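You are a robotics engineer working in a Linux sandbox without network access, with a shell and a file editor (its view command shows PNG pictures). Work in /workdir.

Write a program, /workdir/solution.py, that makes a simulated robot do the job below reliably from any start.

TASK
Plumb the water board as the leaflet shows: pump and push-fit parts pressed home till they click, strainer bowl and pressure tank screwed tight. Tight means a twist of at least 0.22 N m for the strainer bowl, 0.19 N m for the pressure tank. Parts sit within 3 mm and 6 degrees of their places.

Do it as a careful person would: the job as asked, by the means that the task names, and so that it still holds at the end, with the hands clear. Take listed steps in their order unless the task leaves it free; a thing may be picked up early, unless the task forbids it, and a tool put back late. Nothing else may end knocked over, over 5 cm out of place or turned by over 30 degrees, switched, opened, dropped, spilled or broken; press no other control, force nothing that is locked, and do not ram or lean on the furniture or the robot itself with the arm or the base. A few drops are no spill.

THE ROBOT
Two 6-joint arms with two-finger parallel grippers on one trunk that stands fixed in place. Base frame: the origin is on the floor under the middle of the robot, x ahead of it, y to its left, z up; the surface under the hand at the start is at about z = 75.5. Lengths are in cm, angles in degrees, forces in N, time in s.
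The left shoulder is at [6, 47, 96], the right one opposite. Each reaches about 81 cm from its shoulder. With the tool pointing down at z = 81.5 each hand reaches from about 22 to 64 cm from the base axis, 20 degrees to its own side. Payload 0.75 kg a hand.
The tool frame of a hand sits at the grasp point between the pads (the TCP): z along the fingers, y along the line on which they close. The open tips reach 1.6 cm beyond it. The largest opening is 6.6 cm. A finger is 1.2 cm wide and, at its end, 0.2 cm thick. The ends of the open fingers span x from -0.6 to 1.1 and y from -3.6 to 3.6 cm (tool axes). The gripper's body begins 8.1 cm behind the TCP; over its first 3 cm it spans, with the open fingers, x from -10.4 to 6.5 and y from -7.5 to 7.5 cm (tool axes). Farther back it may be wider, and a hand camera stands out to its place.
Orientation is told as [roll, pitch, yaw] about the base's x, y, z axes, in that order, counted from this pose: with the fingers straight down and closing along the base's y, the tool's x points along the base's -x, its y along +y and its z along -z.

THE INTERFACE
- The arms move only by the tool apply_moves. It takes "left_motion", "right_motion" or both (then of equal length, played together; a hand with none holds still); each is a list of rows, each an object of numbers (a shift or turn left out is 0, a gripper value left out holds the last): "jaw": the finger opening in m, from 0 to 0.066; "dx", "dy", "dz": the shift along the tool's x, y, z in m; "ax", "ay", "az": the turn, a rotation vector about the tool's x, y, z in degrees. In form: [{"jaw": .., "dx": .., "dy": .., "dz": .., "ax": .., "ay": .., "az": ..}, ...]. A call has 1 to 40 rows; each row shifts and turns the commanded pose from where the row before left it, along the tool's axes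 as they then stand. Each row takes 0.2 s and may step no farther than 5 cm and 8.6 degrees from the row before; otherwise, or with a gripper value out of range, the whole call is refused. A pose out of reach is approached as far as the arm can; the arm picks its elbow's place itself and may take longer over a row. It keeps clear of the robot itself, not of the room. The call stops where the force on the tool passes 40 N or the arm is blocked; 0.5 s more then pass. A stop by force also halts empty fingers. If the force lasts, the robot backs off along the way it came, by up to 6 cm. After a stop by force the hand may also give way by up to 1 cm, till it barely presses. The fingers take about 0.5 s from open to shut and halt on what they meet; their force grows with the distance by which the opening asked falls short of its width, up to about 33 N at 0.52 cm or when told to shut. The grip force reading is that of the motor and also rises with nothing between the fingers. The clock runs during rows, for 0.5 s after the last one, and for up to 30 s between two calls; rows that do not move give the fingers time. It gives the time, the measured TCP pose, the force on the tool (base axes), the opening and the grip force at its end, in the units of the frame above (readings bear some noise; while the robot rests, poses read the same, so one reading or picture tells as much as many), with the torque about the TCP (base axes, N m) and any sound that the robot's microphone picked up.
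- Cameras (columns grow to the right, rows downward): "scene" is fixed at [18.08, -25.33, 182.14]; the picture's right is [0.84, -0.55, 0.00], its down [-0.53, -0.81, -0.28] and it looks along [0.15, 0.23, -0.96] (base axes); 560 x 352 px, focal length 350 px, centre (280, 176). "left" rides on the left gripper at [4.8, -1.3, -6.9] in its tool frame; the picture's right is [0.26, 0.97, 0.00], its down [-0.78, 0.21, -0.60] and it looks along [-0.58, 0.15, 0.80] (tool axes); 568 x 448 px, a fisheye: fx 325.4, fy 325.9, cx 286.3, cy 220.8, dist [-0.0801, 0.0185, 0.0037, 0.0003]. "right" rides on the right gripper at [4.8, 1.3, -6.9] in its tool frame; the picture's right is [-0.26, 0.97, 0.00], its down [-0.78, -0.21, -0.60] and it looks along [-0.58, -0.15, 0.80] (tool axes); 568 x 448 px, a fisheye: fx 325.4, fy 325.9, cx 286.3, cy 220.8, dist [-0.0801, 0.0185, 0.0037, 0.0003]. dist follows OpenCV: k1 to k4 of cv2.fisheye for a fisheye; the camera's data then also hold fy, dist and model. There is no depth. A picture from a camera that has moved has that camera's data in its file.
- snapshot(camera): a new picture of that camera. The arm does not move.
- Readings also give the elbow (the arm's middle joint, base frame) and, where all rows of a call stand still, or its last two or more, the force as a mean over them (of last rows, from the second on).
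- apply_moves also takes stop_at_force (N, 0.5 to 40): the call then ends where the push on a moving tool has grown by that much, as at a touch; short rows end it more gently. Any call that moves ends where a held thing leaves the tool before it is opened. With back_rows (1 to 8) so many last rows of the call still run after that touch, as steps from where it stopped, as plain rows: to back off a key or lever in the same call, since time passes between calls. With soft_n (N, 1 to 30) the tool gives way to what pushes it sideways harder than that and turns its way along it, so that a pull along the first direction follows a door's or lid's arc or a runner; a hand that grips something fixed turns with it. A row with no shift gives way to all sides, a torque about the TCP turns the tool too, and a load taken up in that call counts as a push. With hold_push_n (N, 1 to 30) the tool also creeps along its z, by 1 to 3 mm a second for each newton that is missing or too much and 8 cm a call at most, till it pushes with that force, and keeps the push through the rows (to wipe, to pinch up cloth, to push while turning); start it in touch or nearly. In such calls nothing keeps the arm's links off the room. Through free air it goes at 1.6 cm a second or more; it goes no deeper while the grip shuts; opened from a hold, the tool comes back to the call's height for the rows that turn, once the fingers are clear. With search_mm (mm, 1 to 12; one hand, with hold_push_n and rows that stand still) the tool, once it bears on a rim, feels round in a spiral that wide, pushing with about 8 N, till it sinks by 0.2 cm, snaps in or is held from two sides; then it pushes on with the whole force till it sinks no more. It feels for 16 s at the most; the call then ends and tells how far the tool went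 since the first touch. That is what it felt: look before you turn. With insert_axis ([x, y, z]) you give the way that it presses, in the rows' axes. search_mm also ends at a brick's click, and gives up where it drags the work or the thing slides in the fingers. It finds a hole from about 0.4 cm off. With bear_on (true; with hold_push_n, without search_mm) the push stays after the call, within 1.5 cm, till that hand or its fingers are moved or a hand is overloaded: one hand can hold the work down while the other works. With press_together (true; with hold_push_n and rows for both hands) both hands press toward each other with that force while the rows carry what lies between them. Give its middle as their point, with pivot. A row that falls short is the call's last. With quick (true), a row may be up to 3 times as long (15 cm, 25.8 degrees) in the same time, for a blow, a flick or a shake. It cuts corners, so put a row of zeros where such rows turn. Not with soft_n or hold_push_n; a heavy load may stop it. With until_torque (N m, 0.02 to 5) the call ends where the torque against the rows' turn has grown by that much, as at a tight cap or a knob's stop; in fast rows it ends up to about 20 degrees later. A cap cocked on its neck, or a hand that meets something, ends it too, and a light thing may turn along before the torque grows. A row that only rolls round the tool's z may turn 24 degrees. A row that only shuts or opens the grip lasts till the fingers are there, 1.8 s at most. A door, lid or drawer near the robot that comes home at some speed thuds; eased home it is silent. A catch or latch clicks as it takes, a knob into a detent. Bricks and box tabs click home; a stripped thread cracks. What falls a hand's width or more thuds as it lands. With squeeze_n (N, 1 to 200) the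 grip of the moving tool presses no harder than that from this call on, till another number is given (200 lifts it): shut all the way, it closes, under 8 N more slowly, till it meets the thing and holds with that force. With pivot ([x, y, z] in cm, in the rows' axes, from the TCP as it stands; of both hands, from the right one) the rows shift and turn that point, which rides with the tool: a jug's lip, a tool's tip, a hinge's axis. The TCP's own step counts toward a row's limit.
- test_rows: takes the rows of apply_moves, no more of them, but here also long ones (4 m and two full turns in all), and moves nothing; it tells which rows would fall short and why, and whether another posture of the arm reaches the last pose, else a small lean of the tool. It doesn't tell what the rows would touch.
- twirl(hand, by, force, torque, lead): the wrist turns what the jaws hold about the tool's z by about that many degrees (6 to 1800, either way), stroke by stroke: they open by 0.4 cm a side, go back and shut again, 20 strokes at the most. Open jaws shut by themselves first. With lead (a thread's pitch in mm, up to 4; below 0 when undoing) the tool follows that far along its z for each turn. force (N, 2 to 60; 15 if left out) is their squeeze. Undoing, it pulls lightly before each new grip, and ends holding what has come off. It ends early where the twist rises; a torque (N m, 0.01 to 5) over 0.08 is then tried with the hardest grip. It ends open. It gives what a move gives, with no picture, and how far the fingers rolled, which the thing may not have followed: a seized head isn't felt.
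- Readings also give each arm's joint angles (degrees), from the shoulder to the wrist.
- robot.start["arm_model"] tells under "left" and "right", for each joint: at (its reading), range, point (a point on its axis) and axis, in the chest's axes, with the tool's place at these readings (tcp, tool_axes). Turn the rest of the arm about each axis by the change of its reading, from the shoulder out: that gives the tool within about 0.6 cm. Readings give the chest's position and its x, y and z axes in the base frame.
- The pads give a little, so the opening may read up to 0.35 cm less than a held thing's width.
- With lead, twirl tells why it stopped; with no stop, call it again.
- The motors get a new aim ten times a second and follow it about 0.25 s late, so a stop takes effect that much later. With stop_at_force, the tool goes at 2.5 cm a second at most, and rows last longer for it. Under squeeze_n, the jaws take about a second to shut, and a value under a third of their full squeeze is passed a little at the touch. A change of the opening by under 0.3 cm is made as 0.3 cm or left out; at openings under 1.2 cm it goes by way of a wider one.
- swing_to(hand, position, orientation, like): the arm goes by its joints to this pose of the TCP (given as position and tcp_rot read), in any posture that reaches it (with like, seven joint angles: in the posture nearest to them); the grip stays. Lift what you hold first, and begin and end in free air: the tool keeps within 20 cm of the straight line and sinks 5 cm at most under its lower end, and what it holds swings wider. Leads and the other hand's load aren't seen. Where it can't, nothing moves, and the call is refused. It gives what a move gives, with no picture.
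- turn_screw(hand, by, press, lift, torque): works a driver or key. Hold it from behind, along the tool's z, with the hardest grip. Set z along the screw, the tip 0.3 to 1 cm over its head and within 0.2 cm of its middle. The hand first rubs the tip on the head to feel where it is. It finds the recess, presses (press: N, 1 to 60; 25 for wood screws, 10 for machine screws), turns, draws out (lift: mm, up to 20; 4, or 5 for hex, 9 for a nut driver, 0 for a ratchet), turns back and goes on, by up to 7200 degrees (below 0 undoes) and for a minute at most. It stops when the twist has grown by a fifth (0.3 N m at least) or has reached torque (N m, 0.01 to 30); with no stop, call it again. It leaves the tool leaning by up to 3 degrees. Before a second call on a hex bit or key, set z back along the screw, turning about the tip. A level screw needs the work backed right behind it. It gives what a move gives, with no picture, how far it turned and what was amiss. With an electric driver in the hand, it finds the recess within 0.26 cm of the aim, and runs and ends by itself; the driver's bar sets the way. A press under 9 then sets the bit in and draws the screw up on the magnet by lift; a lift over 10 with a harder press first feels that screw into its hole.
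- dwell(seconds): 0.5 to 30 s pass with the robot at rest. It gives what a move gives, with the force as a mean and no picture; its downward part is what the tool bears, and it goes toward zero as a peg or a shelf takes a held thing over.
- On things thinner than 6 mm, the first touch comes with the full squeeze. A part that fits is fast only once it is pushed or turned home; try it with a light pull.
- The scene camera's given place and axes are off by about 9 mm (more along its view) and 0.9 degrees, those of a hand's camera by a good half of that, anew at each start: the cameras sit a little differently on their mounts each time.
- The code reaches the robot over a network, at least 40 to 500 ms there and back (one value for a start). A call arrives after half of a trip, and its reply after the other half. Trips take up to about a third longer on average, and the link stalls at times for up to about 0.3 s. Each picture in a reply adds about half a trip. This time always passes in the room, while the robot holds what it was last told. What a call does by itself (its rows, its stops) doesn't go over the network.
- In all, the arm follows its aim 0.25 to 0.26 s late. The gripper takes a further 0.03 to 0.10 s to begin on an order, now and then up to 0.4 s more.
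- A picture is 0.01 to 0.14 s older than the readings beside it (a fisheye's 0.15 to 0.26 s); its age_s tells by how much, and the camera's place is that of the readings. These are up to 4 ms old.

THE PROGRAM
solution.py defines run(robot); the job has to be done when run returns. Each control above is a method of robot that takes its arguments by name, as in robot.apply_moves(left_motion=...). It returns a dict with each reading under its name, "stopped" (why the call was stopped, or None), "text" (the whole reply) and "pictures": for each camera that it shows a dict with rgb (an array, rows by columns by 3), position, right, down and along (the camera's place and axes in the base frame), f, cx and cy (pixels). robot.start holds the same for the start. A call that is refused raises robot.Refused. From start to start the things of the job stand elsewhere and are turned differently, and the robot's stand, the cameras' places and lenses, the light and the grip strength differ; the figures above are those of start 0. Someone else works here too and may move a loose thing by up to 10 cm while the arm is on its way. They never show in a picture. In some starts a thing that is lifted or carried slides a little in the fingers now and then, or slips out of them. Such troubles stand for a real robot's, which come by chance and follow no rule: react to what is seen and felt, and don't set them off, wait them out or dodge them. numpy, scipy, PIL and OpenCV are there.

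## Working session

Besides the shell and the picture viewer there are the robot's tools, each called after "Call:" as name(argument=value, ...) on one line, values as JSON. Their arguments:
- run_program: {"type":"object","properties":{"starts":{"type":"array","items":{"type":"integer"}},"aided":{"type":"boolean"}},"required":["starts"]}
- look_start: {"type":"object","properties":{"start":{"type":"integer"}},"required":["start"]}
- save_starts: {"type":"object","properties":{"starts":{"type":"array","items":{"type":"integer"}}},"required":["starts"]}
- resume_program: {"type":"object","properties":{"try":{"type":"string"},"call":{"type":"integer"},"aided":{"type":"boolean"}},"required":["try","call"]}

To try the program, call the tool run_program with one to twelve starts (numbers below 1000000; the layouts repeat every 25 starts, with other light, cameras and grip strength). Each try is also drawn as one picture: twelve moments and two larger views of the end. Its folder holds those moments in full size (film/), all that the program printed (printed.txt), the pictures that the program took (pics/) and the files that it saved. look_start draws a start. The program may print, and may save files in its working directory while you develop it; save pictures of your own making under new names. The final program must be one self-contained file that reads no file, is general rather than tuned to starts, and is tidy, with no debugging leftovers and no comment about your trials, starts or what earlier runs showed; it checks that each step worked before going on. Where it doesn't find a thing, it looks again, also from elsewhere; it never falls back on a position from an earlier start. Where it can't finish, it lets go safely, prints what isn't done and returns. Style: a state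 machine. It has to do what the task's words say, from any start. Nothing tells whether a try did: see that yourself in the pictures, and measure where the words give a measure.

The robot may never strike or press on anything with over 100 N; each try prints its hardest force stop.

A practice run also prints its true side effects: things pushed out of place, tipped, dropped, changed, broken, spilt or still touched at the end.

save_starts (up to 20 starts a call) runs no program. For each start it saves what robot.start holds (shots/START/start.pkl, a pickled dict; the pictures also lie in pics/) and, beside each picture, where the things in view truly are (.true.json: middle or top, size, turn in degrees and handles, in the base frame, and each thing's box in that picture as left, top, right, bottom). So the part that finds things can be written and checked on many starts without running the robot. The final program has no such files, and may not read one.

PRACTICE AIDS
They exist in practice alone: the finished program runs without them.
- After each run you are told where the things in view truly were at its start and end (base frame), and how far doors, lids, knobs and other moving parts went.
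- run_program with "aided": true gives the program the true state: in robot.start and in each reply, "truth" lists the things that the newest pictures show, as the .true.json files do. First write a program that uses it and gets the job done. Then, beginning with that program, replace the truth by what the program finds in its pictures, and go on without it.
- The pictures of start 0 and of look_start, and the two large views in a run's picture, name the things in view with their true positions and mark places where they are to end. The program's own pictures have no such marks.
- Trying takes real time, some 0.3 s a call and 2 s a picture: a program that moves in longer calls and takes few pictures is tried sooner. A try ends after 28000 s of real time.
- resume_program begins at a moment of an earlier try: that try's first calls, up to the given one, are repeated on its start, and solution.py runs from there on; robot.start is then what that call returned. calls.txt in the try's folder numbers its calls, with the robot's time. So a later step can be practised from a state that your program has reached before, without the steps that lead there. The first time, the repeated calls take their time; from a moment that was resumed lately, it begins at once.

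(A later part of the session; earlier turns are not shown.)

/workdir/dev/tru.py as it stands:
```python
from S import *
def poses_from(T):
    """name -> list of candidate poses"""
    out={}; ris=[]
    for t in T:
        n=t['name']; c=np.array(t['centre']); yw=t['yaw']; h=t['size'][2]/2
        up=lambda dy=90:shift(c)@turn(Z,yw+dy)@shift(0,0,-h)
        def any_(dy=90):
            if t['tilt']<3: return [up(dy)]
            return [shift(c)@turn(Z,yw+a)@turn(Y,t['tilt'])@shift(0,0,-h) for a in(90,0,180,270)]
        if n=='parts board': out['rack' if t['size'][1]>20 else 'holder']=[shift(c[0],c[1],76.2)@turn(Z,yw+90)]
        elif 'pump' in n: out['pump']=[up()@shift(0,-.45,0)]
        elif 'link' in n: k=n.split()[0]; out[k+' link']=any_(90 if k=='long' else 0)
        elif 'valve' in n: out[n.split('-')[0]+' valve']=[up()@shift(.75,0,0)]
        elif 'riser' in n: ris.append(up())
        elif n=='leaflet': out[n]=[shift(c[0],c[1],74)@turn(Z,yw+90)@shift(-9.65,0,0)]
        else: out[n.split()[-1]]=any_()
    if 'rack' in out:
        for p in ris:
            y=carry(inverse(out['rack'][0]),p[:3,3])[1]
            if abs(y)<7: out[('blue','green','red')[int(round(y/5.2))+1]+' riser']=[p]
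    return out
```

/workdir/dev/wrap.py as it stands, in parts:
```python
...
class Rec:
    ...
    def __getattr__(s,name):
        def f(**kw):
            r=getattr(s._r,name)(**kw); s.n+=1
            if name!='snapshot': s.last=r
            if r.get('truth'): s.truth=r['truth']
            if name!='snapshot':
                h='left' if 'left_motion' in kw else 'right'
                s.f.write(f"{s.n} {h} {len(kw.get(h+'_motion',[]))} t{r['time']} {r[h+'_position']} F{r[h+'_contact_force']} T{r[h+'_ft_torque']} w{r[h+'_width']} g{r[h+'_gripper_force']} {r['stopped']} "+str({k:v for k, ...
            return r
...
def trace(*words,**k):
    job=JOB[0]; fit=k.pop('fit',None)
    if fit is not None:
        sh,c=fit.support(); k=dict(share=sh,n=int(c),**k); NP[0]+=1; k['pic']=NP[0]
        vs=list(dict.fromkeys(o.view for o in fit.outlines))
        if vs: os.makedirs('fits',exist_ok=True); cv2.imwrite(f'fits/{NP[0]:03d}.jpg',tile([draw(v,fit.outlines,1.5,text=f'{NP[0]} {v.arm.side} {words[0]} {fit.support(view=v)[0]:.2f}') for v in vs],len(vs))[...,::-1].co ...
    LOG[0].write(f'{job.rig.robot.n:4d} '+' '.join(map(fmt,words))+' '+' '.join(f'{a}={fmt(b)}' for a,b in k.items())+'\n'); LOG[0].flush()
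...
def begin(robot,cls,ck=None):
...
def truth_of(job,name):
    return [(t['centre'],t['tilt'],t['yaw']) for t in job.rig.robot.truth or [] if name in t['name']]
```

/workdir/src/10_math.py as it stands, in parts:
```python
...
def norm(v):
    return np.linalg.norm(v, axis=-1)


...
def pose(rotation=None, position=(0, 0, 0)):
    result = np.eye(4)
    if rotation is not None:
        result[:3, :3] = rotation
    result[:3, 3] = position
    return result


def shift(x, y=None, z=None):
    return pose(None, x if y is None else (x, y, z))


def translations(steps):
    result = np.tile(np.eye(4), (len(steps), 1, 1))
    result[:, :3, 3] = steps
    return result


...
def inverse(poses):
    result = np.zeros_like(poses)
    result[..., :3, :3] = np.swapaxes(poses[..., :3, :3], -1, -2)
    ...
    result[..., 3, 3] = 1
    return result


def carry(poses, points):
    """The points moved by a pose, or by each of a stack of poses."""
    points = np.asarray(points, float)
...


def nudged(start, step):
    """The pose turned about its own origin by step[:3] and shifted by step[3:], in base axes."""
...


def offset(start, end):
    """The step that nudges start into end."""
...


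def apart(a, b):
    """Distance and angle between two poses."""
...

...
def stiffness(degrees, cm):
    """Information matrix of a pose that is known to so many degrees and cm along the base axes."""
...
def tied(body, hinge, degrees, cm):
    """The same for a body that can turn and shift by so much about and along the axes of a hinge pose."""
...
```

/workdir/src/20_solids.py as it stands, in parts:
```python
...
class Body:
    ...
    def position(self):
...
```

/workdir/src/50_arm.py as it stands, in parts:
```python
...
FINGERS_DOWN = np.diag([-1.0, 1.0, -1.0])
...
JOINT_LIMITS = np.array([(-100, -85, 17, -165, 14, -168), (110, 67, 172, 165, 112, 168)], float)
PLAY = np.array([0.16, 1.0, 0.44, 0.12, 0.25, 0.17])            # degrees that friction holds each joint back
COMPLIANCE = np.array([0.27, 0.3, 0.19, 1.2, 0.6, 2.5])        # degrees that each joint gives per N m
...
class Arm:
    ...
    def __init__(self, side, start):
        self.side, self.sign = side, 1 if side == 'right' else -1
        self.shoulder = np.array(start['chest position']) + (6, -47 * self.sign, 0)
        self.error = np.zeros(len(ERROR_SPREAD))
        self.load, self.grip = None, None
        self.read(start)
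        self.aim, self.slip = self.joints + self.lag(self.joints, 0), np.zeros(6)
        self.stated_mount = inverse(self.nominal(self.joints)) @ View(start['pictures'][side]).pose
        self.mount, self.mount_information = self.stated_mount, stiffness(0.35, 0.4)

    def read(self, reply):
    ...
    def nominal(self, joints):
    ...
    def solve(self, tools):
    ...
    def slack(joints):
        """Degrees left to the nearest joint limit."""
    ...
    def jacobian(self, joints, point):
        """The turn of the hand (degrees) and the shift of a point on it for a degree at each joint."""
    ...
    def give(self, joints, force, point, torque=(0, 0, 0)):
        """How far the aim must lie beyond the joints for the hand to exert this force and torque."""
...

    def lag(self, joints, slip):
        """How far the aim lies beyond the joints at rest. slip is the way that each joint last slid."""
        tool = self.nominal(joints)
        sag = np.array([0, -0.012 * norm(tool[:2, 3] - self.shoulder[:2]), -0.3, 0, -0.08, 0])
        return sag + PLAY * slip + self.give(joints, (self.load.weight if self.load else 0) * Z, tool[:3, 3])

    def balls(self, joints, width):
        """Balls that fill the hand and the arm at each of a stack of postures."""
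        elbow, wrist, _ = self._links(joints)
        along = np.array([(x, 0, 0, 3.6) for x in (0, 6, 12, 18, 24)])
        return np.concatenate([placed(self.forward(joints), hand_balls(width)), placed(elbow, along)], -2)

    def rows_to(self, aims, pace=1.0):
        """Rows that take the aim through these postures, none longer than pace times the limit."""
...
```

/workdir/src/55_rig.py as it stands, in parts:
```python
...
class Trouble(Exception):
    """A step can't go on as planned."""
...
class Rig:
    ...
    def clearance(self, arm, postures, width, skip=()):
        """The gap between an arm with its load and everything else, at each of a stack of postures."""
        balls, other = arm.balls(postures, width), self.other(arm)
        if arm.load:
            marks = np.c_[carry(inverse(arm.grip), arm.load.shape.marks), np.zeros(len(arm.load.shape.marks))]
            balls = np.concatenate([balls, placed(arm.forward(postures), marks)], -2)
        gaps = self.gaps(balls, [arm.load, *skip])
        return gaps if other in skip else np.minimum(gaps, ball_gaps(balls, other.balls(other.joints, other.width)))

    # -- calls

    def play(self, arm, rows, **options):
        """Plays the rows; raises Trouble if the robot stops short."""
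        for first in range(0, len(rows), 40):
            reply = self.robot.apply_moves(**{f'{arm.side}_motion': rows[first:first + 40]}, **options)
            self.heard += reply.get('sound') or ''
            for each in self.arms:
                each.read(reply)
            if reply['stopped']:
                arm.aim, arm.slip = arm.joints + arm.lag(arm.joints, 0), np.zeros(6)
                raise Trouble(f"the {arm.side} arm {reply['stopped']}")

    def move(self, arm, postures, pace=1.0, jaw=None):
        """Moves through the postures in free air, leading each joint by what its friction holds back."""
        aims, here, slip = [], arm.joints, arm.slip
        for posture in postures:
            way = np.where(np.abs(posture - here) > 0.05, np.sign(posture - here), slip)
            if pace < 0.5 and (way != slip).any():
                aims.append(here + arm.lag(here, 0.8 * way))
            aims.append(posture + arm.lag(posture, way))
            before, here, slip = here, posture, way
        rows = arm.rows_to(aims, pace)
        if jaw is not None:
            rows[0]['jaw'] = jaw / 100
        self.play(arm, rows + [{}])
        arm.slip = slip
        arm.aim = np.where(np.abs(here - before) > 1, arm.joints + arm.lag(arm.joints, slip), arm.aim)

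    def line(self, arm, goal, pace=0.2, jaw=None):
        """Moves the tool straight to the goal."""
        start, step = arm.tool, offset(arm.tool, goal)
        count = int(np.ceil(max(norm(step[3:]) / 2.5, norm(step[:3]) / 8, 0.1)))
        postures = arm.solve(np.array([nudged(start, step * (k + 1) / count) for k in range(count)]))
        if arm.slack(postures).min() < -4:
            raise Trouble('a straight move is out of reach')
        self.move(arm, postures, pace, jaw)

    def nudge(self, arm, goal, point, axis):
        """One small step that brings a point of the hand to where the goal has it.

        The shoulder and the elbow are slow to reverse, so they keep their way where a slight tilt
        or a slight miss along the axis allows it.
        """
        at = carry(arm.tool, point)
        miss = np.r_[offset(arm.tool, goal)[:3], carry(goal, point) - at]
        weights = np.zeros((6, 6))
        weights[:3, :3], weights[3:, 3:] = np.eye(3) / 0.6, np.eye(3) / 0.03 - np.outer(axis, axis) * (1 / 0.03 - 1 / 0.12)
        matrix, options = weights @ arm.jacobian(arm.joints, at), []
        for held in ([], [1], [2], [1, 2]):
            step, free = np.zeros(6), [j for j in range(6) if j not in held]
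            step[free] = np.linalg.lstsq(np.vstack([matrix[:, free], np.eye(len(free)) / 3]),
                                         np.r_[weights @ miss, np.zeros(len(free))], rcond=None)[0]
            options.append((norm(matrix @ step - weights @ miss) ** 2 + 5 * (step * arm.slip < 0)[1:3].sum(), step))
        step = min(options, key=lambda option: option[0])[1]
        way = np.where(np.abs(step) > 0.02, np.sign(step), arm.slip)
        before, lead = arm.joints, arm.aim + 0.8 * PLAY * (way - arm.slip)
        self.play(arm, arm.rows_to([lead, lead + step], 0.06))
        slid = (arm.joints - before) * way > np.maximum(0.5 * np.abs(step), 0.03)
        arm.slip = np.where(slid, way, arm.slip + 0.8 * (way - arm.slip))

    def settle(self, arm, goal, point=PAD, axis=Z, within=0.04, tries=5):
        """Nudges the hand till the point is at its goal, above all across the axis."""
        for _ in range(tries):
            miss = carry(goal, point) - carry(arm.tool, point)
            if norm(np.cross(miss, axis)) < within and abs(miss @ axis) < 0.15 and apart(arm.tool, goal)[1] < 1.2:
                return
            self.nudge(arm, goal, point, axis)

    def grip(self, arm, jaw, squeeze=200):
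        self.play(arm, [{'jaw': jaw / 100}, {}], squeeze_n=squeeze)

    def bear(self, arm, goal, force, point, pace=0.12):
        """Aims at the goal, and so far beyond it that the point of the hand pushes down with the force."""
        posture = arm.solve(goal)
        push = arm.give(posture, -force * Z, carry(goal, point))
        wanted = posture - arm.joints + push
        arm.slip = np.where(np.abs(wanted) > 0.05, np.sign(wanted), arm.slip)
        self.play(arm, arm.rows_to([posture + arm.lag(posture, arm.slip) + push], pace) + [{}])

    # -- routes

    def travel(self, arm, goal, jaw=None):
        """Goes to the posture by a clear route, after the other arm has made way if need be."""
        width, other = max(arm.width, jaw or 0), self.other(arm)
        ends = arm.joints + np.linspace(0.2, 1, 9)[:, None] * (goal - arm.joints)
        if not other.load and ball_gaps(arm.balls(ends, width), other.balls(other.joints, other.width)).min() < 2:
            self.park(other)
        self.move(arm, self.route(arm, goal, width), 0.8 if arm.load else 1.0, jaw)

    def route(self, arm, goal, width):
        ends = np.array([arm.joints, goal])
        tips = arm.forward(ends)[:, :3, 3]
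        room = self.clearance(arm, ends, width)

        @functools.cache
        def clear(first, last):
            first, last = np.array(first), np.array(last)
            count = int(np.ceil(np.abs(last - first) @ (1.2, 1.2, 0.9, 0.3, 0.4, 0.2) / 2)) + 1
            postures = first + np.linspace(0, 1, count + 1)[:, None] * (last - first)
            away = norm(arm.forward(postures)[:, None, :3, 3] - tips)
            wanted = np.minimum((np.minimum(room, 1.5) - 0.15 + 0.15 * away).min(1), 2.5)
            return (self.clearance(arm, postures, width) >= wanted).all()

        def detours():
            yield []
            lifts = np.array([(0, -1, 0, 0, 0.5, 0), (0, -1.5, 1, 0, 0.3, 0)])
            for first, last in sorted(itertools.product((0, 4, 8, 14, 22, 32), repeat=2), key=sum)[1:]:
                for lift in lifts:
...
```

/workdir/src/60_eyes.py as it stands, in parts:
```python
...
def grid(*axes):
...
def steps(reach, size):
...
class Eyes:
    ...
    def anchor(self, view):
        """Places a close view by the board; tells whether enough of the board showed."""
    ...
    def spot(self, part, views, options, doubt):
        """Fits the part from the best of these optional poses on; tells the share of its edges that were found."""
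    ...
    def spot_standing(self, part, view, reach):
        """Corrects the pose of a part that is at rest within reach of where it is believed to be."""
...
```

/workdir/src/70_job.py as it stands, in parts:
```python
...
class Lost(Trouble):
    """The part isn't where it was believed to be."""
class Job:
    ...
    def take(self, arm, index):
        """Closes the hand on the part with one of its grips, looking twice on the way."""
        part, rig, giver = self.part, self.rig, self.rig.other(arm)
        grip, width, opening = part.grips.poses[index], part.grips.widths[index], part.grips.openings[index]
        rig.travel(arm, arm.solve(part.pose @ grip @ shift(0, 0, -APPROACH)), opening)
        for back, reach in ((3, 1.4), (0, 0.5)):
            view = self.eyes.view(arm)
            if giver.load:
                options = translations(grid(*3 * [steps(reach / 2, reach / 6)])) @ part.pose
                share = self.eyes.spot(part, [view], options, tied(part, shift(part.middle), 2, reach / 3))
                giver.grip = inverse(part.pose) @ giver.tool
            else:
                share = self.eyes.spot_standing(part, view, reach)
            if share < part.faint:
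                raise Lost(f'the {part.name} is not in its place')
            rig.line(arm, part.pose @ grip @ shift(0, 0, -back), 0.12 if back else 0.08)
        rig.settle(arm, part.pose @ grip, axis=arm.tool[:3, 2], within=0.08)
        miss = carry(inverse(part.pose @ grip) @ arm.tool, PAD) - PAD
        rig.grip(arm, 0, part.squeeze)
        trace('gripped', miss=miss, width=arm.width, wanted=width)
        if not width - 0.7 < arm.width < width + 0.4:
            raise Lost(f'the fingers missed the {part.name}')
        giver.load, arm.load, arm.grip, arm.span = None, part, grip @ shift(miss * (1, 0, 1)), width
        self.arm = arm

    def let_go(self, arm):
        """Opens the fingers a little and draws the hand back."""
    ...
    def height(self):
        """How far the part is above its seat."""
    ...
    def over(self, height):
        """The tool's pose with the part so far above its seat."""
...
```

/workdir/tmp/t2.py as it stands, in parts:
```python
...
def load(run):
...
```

Call:
resume_program(try="013_start0", call=40)

```text
start 0: the program ran to its end; ended at 79 s after 61 calls; force stops 0; side effects: none; picture: runs/017_start0/film.png
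truly, at the start (base frame, cm): sealing ring middle [38.0, 33.0, 77.2], turned -90.0 degrees; strainer screen middle [46.2, 22.2, 76.0], turned -139.0 degrees; water pump middle [32.1, -33.2, 77.2], turned -70.0 degrees; strainer bowl middle [31.0, 36.5, 78.6], turned -90.0 degrees; long link pipe middle [49.1, -37.1, 77.0], turned -83.0 degrees; short link pipe middle [57.7, -31.5, 77.0], turned -83.0 degrees; pressure tank middle [64.8, -24.3, 76.8], turned -35.0 degrees; pressure gauge middle [39.3, 47.3, 76.4], turned -74.0 degrees; blanking stop middle [53.1, 48.1, 74.9], turned 56.0 degrees; riser pipe middle [46.0, 27.3, 77.5], turned -90.0 degrees; riser pipe middle [46.0, 37.7, 77.5], turned -90.0 degrees; riser pipe middle [46.0, 32.5, 77.5], turned -90.0 degrees; blue-handled stop valve middle [53.3, 32.5, 79.0], turned -90.0 degrees; red-handled stop valve middle [53.3, 27.3, 79.0], turned -90.0 degrees; green-handled stop valve middle [53.3, 37.7, 79.0], turned -90.0 degrees; parts board middle [42.5, 32.5, 75.9], turned -90.0 degrees
truly, at the end (base frame, cm): strainer screen middle [46.2, 22.2, 76.0], turned -139.0 degrees; water pump middle [32.1, -33.2, 77.2], turned -70.0 degrees; strainer bowl middle [31.0, 36.5, 78.6], turned -90.0 degrees; long link pipe middle [49.1, -37.1, 77.0], turned -83.0 degrees; short link pipe middle [57.7, -31.5, 77.0], turned -83.0 degrees; pressure tank middle [64.8, -24.3, 76.8], turned -35.0 degrees; pressure gauge middle [39.3, 47.3, 76.4], turned -74.0 degrees; blanking stop middle [53.1, 48.1, 74.9], turned 56.0 degrees; riser pipe middle [46.0, 27.3, 77.5], turned -90.0 degrees; riser pipe middle [46.0, 37.7, 77.5], turned -90.0 degrees; blue-handled stop valve middle [53.3, 32.5, 79.0], turned -90.0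 degrees; red-handled stop valve middle [53.3, 27.3, 79.0], turned -90.0 degrees; green-handled stop valve middle [53.3, 37.7, 79.0], turned -90.0 degrees; parts board middle [42.5, 32.5, 75.9], turned -90.0 degrees; leaflet middle [77.4, -1.0, 87.3], turned -83.0 degrees; parts board middle [55.0, -36.4, 75.1], turned -83.0 degrees
```

```bash
cd /workdir; cat > tmp/h4.py <<'E'
import sys; sys.path.insert(0,'dev')
from S import *
D=pickle.load(open('runs/017_start0/D.pkl','rb'))
A,Q0,Q,J,V,RD,VS,AP,M=(np.array([x[i] for x in D]) for i in range(9))
print(A[0])
for j in range(6):
    print('j',j,' aim-read',' '.join(f'{x:5.2f}' for x in (A-Q)[1:,j]))
    print('     aim-vis ',' '.join(f'{x:5.2f}' for x in (A-V)[1:,j]))
print('read diff',np.abs(Q-Q0).max(0))
mi=inverse(M[0])
for nm,P in (('read',RD),('aim',AP)):
    d=offset(P@mi,VS@mi)[2:]; print(nm,'vis minus, sd',d.std(0)); 
    for k in range(6): print('   ',' '.join(f'{x:5.2f}' for x in d[:,k]-d[:,k].mean()))
E
python3 tmp/h4.py
```

```text
[44.4  26.91 82.79 -1.98 50.44  0.78]
j 0  aim-read  0.13  0.12  0.21  0.11  0.08  0.04  0.07  0.19  0.15  0.13  0.07 -0.03 -0.10 -0.10 -0.12 -0.20 -0.08 -0.14 -0.23 -0.23  0.03 -0.02 -0.03  0.02 -0.01  0.05  0.12  0.10 -0.02
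     aim-vis  -0.02  0.00  0.04 -0.10 -0.11 -0.09 -0.09 -0.04  0.03 -0.07 -0.04 -0.08 -0.15 -0.18 -0.30 -0.37 -0.30 -0.32 -0.44 -0.47 -0.41 -0.26 -0.37 -0.08 -0.18 -0.18 -0.05 -0.05 -0.05
j 1  aim-read -0.11 -0.31 -0.24 -0.09 -0.44 -0.29 -0.24 -0.13 -0.26 -0.30 -0.28 -0.26 -0.30 -0.34 -0.48 -0.48 -0.45 -0.50 -0.48 -0.49 -0.51 -0.56 -0.54 -0.23 -0.12  0.11 -0.00 -0.15 -0.12
     aim-vis  -0.31 -0.57 -0.42 -0.30 -0.58 -0.33 -0.31 -0.21 -0.23 -0.41 -0.33 -0.48 -0.50 -0.55 -0.66 -0.68 -0.71 -0.70 -0.67 -0.70 -0.73 -0.70 -0.77 -0.43 -0.26 -0.08 -0.12 -0.41 -0.38
j 2  aim-read -0.67 -0.43 -0.33 -0.28 -0.15 -0.20 -0.07 -0.30 -0.25 -0.11 -0.02 -0.41 -0.53 -0.58 -0.48 -0.62 -0.66 -0.65 -0.54 -0.58 -0.64 -0.63 -0.48 -0.57 -0.55 -0.62 -0.52 -0.44 -0.28
     aim-vis  -0.17  0.12  0.24  0.24  0.29  0.22  0.27  0.17  0.02  0.33  0.33  0.12 -0.06 -0.12  0.01 -0.10 -0.06 -0.21 -0.17 -0.18 -0.17 -0.37 -0.05 -0.16 -0.07 -0.14 -0.04  0.31  0.49
j 3  aim-read  0.09  0.18 -0.14  0.04  0.11  0.18 -0.23 -0.18 -0.12 -0.04  0.05 -0.02  0.02 -0.05  0.13  0.08 -0.17  0.03 -0.03  0.17 -0.07  0.06 -0.12  0.23  0.35 -0.04  0.01  0.08  0.16
     aim-vis   0.32  0.37  0.09  0.40  0.43  0.42  0.14  0.18  0.19  0.28  0.18 -0.06 -0.13 -0.11  0.23  0.27  0.13  0.17  0.26  0.51  0.40  0.18  0.39  0.14  0.61  0.38  0.26  0.25  0.10
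j 4  aim-read  0.28  0.26  0.32  0.29  0.02  0.02  0.15  0.28  0.26  0.14  0.20  0.15 -0.03 -0.11  0.02 -0.09 -0.06 -0.20 -0.21 -0.19 -0.20 -0.28 -0.44  0.26  0.26  0.34  0.47  0.08 -0.03
     aim-vis  -0.15 -0.27 -0.16 -0.14 -0.31 -0.19 -0.07 -0.02  0.21 -0.17 -0.06 -0.27 -0.46 -0.59 -0.56 -0.55 -0.63 -0.60 -0.55 -0.45 -0.64 -0.54 -0.80 -0.03 -0.02 -0.01  0.09 -0.55 -0.67
j 5  aim-read  0.18  0.13  0.31  0.11  0.09  0.05  0.30  0.43  0.36  0.35  0.25  0.16  0.08  0.01 -0.02 -0.11  0.13  0.04 -0.08 -0.13  0.22  0.21  0.30 -0.35 -0.38 -0.12 -0.06 -0.02 -0.15
     aim-vis  -0.10  0.06  0.10 -0.21 -0.22 -0.12  0.05  0.06  0.13 -0.02  0.16  0.23  0.19  0.06 -0.31 -0.35 -0.31 -0.20 -0.44 -0.57 -0.56 -0.23 -0.43  0.03 -0.72 -0.60 -0.40 -0.37 -0.15
read diff [0.07 0.11 0.18 0.09 0.19 0.09]
read vis minus, sd [0.1  0.14 0.11 0.05 0.03 0.05]
     0.12  0.02  0.11  0.02 -0.15  0.01 -0.04 -0.17 -0.02 -0.12 -0.09 -0.13 -0.02  0.06  0.03  0.15  0.01  0.09  0.05  0.17 -0.04  0.18 -0.11 -0.08  0.09 -0.03  0.01 -0.10
     0.10 -0.01 -0.05 -0.09 -0.20 -0.18 -0.20 -0.30 -0.13 -0.05  0.14  0.24  0.25  0.20  0.04  0.07  0.10  0.02 -0.07 -0.02  0.12 -0.07  0.10 -0.11 -0.12 -0.05  0.08  0.18
    -0.10 -0.05 -0.02 -0.00 -0.04 -0.06 -0.02 -0.01  0.03 -0.07 -0.09 -0.07 -0.09  0.07 -0.01  0.07  0.02  0.03  0.05  0.13  0.14  0.17 -0.41  0.06  0.07  0.06  0.13  0.02
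     0.02  0.02  0.01  0.01  0.07  0.03  0.02  0.08  0.02  0.02  0.04 -0.00 -0.03 -0.07  0.00 -0.02 -0.04 -0.04 -0.02 -0.14 -0.11 -0.07 -0.02  0.04  0.02  0.02  0.05  0.09
     0.05 -0.01  0.01  0.01 -0.00  0.04 -0.04  0.03 -0.01  0.02  0.02  0.03  0.04  0.02  0.00 -0.01  0.00  0.02 -0.01 -0.10 -0.01 -0.03 -0.01 -0.02 -0.00 -0.01 -0.03 -0.01
    -0.05  0.04 -0.01  0.01  0.11  0.03  0.09  0.09  0.04  0.05 -0.02 -0.03 -0.06 -0.01 -0.00 -0.03 -0.04 -0.07 -0.06 -0.05 -0.08 -0.07 -0.05  0.03 -0.01  0.05  0.04  0.05
aim vis minus, sd [0.38 0.42 0.15 0.23 0.07 0.26]
     0.10 -0.34 -0.28  0.01 -0.20 -0.48 -0.49 -0.52 -0.31 -0.49 -0.22  0.00  0.18  0.31  0.41  0.38  0.49  0.43  0.52  0.60  0.56  0.67 -0.13 -0.12 -0.33 -0.49 -0.08 -0.21
    -0.14 -0.24 -0.48 -0.22 -0.44 -0.42 -0.48 -0.54 -0.40 -0.50  0.05  0.38  0.56  0.34  0.40  0.54  0.58  0.47  0.28  0.51  0.66  0.56 -0.06 -0.44 -0.40 -0.46 -0.05 -0.05
    -0.11 -0.00  0.04  0.02 -0.05 -0.10 -0.09 -0.09 -0.08 -0.19 -0.19 -0.18 -0.10 -0.02 -0.06  0.03 -0.11 -0.03 -0.05  0.06 -0.03 -0.02 -0.08  0.35  0.33  0.31  0.29  0.14
     0.18  0.24  0.23  0.17  0.22  0.21  0.23  0.27  0.23  0.27  0.04 -0.14 -0.23 -0.19 -0.27 -0.26 -0.32 -0.34 -0.30 -0.33 -0.33 -0.29  0.03  0.12  0.08  0.19  0.13  0.15
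     0.09 -0.03 -0.07 -0.02 -0.04 -0.15 -0.09 -0.03 -0.09 -0.13 -0.04  0.03  0.08  0.02  0.03  0.05  0.09 -0.00  0.01  0.07  0.17  0.09  0.05  0.01 -0.03 -0.03  0.03 -0.06
    -0.06  0.16  0.27  0.03  0.23  0.28  0.32  0.24  0.22  0.30  0.04 -0.08 -0.17 -0.19 -0.27 -0.29 -0.36 -0.31 -0.33 -0.37 -0.45 -0.36 -0.06  0.15  0.28  0.30  0.18  0.30
```

```bash
cd /workdir; python3 - <<'E'
import re
p='src/50_arm.py'; s=open(p).read()
s=s.replace("PLAY = np.array([0.16, 1.0, 0.44, 0.12, 0.25, 0.17])            #","PLAY = np.array([0.13, 1.15, 0.2, 0.08, 0.22, 0.17])           #")
s=s.replace("""        self.load, self.grip = None, None
        self.read(start)
        self.aim, self.slip = self.joints + self.lag(self.joints, 0), np.zeros(6)
""","""        self.load, self.grip, self.span, self.bias = None, None, 0, np.eye(4)
        self.read(start)
        self.trim = np.zeros(6)
        self.aim, self.aim_known = self.joints + self.lag(self.joints), False
""")
old=s[s.index("    def lag(self, joints, slip):"):s.index("    def balls(self")]
new='''    def lag(self, joints):
        """How far the aim lies beyond the joints at rest, friction aside."""
        tool = self.nominal(joints)
        sag = np.array([0, -0.027 * norm(tool[:2, 3] - self.shoulder[:2]), -0.2, 0, -0.1, 0])
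        return sag + self.trim + self.give(joints, (self.load.weight if self.load else 0) * Z, tool[:3, 3])

    @property
    def strain(self):
        """How far the aim pulls each joint against its friction and against what the hand touches."""
        return self.aim - self.joints - self.lag(self.joints)

    def learn(self, slid):
        """Corrects the lag after a move in free air. slid is the way of each joint that has just slid slowly."""
        self.trim = self.trim + 0.7 * (self.strain - np.where(slid, PLAY * slid, np.clip(self.strain, -PLAY, PLAY)))

'''
s=s.replace(old,new); open(p,'w').write(s)

p='src/55_rig.py'; s=open(p).read()
old=s[s.index("    # -- calls"):s.index("    # -- routes")]
new='''    # -- calls

    def play(self, arm, rows, **options):
        """Plays the rows; raises Trouble if the robot stops short."""
        for first in range(0, len(rows), 40):
            self.hear(arm, self.robot.apply_moves(**{f'{arm.side}_motion': rows[first:first + 40]}, **options))

    def hear(self, arm, reply):
        self.heard += reply.get('sound') or ''
        for each in self.arms:
            each.read(reply)
        if reply['stopped']:
            arm.aim, arm.aim_known = arm.joints, False
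            raise Trouble(f"the {arm.side} arm {reply['stopped']}")

    def fix_aim(self, arm):
        """Tells the arm its aim outright, as rows only ever shift it."""
        tool = arm.nominal(arm.aim)
        angles = Rotation.from_matrix(tool[:3, :3] @ FINGERS_DOWN).as_euler('xyz', degrees=True)
        self.hear(arm, self.robot.swing_to(hand=arm.side, position=tool[:3, 3].tolist(), orientation=angles.tolist(),
                                           like=np.insert(arm.joints, 2, 0).tolist()))
        arm.aim_known = True

    def move(self, arm, postures, pace=1.0, jaw=None):
        """Moves through the postures in free air, leading each joint by what its friction holds back."""
        aims, here, lead = [], arm.joints, np.clip(arm.strain, -PLAY, PLAY)
        for posture in postures:
            wanted = np.where(np.abs(posture - here) > 0.03, PLAY * np.sign(posture - here), lead)
            if pace < 0.5 and np.abs(wanted - lead).max() > 0.6:
                aims.append(here + arm.lag(here) + 0.15 * lead + 0.85 * wanted)
            aims.append(posture + arm.lag(posture) + wanted)
            here, lead = posture, wanted
        rows, before = arm.rows_to(aims, pace), arm.joints
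        if jaw is not None:
            rows[0]['jaw'] = jaw / 100
        self.play(arm, rows + [{}] * (pace > 0.1))
        return np.sign(lead) * ((arm.joints - before) * np.sign(lead) > 0.1)

    def line(self, arm, goal, pace=0.2, jaw=None):
        """Moves the tool straight to the goal."""
        start, step = arm.tool, offset(arm.tool, goal)
        count = int(np.ceil(max(norm(step[3:]) / 2.5, norm(step[:3]) / 8, 0.1)))
        postures = arm.solve(np.array([nudged(start, step * (k + 1) / count) for k in range(count)]))
        if arm.slack(postures).min() < -4:
            raise Trouble('a straight move is out of reach')
        self.move(arm, postures, pace, jaw)

    def nudge(self, arm, goal, point, axis):
        """One small step that brings a point of the hand to where the goal has it; tells which joints slid.

        The shoulder is slow to reverse, so it keeps its way where a slight tilt or a slight miss
        along the axis allows it.
        """
        at = carry(arm.tool, point)
        miss = np.r_[offset(arm.tool, goal)[:3], carry(goal, point) - at]
        weights = np.zeros((6, 6))
        weights[:3, :3], weights[3:, 3:] = np.eye(3) / 0.6, np.eye(3) / 0.03 - np.outer(axis, axis) * (1 / 0.03 - 1 / 0.12)
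        matrix, options = weights @ arm.jacobian(arm.joints, at), []
        for free in ([0, 1, 2, 3, 4, 5], [0, 2, 3, 4, 5]):
            step = np.zeros(6)
            step[free] = np.linalg.lstsq(np.vstack([matrix[:, free], np.eye(len(free)) / 3]),
                                         np.r_[weights @ miss, np.zeros(len(free))], rcond=None)[0]
            options.append((norm(matrix @ step - weights @ miss) ** 2 + 5 * (step[1] * arm.strain[1] < 0), step))
        return self.move(arm, [arm.joints + min(options, key=lambda option: option[0])[1]], 0.08)

    def settle(self, arm, goal, point=PAD, axis=Z, within=0.05, tries=6):
        """Nudges the hand in free air till the point is at its goal, above all across the axis."""
        for _ in range(tries):
            miss = carry(goal, point) - carry(arm.tool, point)
            trace('settle', miss=miss, tilt=apart(arm.tool, goal)[1], strain=arm.strain, trim=arm.trim)
            if norm(np.cross(miss, axis)) < within and abs(miss @ axis) < 0.25 and apart(arm.tool, goal)[1] < 1.2:
                return
            arm.learn(self.nudge(arm, goal, point, axis))

    def creep(self, arm, goal, point, axis, stride):
        """Advances along the axis to the goal in short steps that keep the course; False if something is in the way."""
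        def left():
            return (carry(goal, point) - carry(arm.tool, point)) @ axis

        mark = left()
        while mark > 0:
            mark = max(mark - stride, 0) * (mark > 1.3 * stride)
            slid = self.nudge(arm, shift(-mark * axis) @ goal, point, axis)
            trace('creep', mark=mark, miss=carry(shift(-mark * axis) @ goal, point) - carry(arm.tool, point), F=arm.force)
            if left() > mark + 0.45:
                return False
            if left() < mark + 0.15:
                arm.learn(slid)
        return True

    def grip(self, arm, jaw, squeeze=200):
        self.play(arm, [{'jaw': jaw / 100}, {}], squeeze_n=squeeze)

    def bear(self, arm, goal, force, point, pace=0.12):
        """Aims at the goal, and so far beyond it that the point of the hand pushes down with the force."""
        posture = arm.solve(goal)
        push = arm.give(posture, -force * Z, carry(goal, point))
        lead = PLAY * np.clip((posture - arm.joints + push) / 0.1, -1, 1)
        self.play(arm, arm.rows_to([posture + arm.lag(posture) + lead + push], pace) + [{}])

'''
s=s.replace(old,new)
s=s.replace("""        self.move(arm, self.route(arm, goal, width), 0.8 if arm.load else 1.0, jaw)
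""","""        self.move(arm, self.route(arm, goal, width), 0.8 if arm.load else 1.0, jaw)
        if not arm.aim_known and self.clearance(arm, arm.joints[None], arm.width)[0] > 2:
            self.fix_aim(arm)
""")
open(p,'w').write(s)

p='src/70_job.py'; s=open(p).read()
old=s[s.index("        for back, reach in ((3, 1.4), (0, 0.5)):"):s.index("        miss = carry(inverse(part.pose @ grip)")]
new='''        for reach in (1.4, 0.5):
            view = self.eyes.view(arm)
            if giver.load:
                options = translations(grid(*3 * [steps(reach / 2, reach / 6)])) @ part.pose
                share = self.eyes.spot(part, [view], options, tied(part, shift(part.middle), 2, reach / 3))
                giver.grip = inverse(part.pose) @ giver.tool
            else:
                share = self.eyes.spot_standing(part, view, reach)
            if share < part.faint:
                raise Lost(f'the {part.name} is not in its place')
            if reach > 1:
                rig.line(arm, part.pose @ grip @ shift(0, 0, -3.2), 0.15)
        axis = arm.tool[:3, 2]
        rig.settle(arm, part.pose @ grip @ shift(0, 0, -2.6), axis=axis, within=0.15)
        if not rig.creep(arm, part.pose @ grip, PAD, axis, 0.9):
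            raise Lost(f'the fingers met something at the {part.name}')
        rig.settle(arm, part.pose @ grip, axis=axis, within=0.1, tries=3)
'''
s=s.replace(old,new)
open(p,'w').write(s)
E
cat > dev/exp.py <<'E'
from wrap import *
import wrap as W
import traceback
class J(Job):
    def enter(self):
        arm,part,rig=self.arm,self.part,self.rig; tip=carry(inverse(arm.grip),(0,0,0))
        def heard(): return [v for k,v in rig.robot.last.items() if 'sound' in k or 'hear' in k or 'micro' in k] or 'click' in rig.robot.last['text']
        def show(tag):
            trace(tag,h=self.height(),xy=part.position[:2]-self.seat[:2,3],tilt=offset(self.seat,part.pose)[:3],F=arm.force,w=arm.width,s=heard())
        show('start')
        ok=rig.creep(arm,self.over(0),tip,-Z,.3); show(f'crept {ok}')
        try:
          if part.joint=='push':
            for F in (4,8,12,16,20,24,28,31,34):
                rig.bear(arm,self.over(max(self.height()-.2,0)),F,tip); show(f'F{F}')
                if heard(): print(rig.robot.last['text']); break
            rig.bear(arm,arm.tool,-1,tip); show('relaxed')
        except Trouble as e: trace(str(e)[:80])
        self.let_go(arm)
        v=self.eyes.view(arm); self.eyes.anchor(v); self.eyes.spot(part,[v],part.pose[None],stiffness(3,.3)); show('final'); trace(truth_of(self,part.name.split()[0]))
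        part.fitted=True
        return self.choose
def run(robot):
    job,state=begin(robot,J); state=getattr(job,state)
    for p in job.parts: p.fitted=p.name in('bowl','tank','stop','blue riser','blue valve','red riser','red valve')
    while state:
        W.enter(job,state)
        try: state=state()
        except Trouble as e:
            trace('TROUBLE',str(e)); job.part.fitted=True
            if job.arm and job.arm.load: break
            state=job.choose
E
sed -i "s/if name!='snapshot':\$/if name=='apply_moves':/" dev/wrap.py; grep -n "apply_moves" dev/wrap.py
```

```text
13:            if name=='apply_moves':
```

Call:
run_program(starts=[0], aided=true)

```text
start 0: the program ran to its end; ended at 393 s after 284 calls; force stops 2, the hardest at 40 N; side effects: water gauge is still touched; picture: runs/018_start0/film.png
truly, at the start (base frame, cm): sealing ring middle [38.0, 33.0, 77.2], turned -90.0 degrees; strainer screen middle [46.2, 22.2, 76.0], turned -139.0 degrees; water pump middle [32.1, -33.2, 77.2], turned -70.0 degrees; strainer bowl middle [31.0, 36.5, 78.6], turned -90.0 degrees; long link pipe middle [49.1, -37.1, 77.0], turned -83.0 degrees; short link pipe middle [57.7, -31.5, 77.0], turned -83.0 degrees; pressure tank middle [64.8, -24.3, 76.8], turned -35.0 degrees; pressure gauge middle [39.3, 47.3, 76.4], turned -74.0 degrees; blanking stop middle [53.1, 48.1, 74.9], turned 56.0 degrees; riser pipe middle [46.0, 27.3, 77.5], turned -90.0 degrees; riser pipe middle [46.0, 37.7, 77.5], turned -90.0 degrees; riser pipe middle [46.0, 32.5, 77.5], turned -90.0 degrees; blue-handled stop valve middle [53.3, 32.5, 79.0], turned -90.0 degrees; red-handled stop valve middle [53.3, 27.3, 79.0], turned -90.0 degrees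; green-handled stop valve middle [53.3, 37.7, 79.0], turned -90.0 degrees; parts board middle [42.5, 32.5, 75.9], turned -90.0 degrees
truly, at the end (base frame, cm): sealing ring middle [38.1, 33.2, 77.2], turned -91.0 degrees; strainer screen middle [36.0, 16.0, 80.2], turned -96.0 degrees; water pump middle [38.5, -3.3, 78.8], turned -90.0 degrees; strainer bowl middle [31.0, 36.5, 78.6], turned -90.0 degrees; long link pipe middle [34.0, 5.5, 80.5], turned -90.0 degrees; short link pipe middle [46.1, 6.5, 79.1], turned 61.0 degrees; pressure tank middle [64.8, -24.3, 76.8], turned -35.0 degrees; pressure gauge middle [53.7, 38.1, 84.5], turned -128.0 degrees; blanking stop middle [53.1, 48.1, 74.9], turned 56.0 degrees; riser pipe middle [46.0, 27.3, 77.5], turned -90.0 degrees; riser pipe middle [46.0, 37.7, 77.5], turned -90.0 degrees; riser pipe middle [46.0, 32.5, 77.5], turned -90.0 degrees; blue-handled stop valve middle [53.3, 32.5, 79.0], turned -90.0 degrees; red-handled stop valve middle [53.3, 27.3, 79.0], turned -90.0 degrees; green-handled stop valve middle [53.9, 38.0, 79.3], turned -91.0 degrees; parts board middle [42.5, 32.5, 75.9], turned -90.0 degrees
time: 309.4
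left_position: [39.76, 12.86, 83.31]
left_tcp_rot: [-45.5, -35.8, -68.2]
left_contact_force: [4.4, -2.5, -3.6]
left_ft_torque: [-0.03, -0.01, 0.06]
left_width: 6.6
left_gripper_force: 0.1
left_joint angles: [25.8, 44.4, 0.0, 83.8, 55.2, 77.7, -83.7]
left_elbow: [28.71, 35.99, 113.3]
right_position: [33.84, 6.47, 82.69]
right_tcp_rot: [-0.6, -10.5, 87.7]
right_contact_force: [-8.1, -17.1, 23.3]
right_ft_torque: [0.21, -0.07, 0.05]
right_width: 1.05
right_gripper_force: 33.2
right_joint angles: [61.1, 53.6, 0.0, 49.2, 4.4, 67.6, -27.9]
right_elbow: [19.4, -22.8, 109.0]
right joints allow a turn about the tool's z of: [200.0, -140.0]
chest position: [-0.01, -0.01, 95.99]
chest axes: [[1.0, 0.0, 0.0003], [0.0, 1.0, 0.0001], [-0.0003, -0.0001, 1.0]]
heard: snap
stops so far: 1, the hardest at 40 N
```

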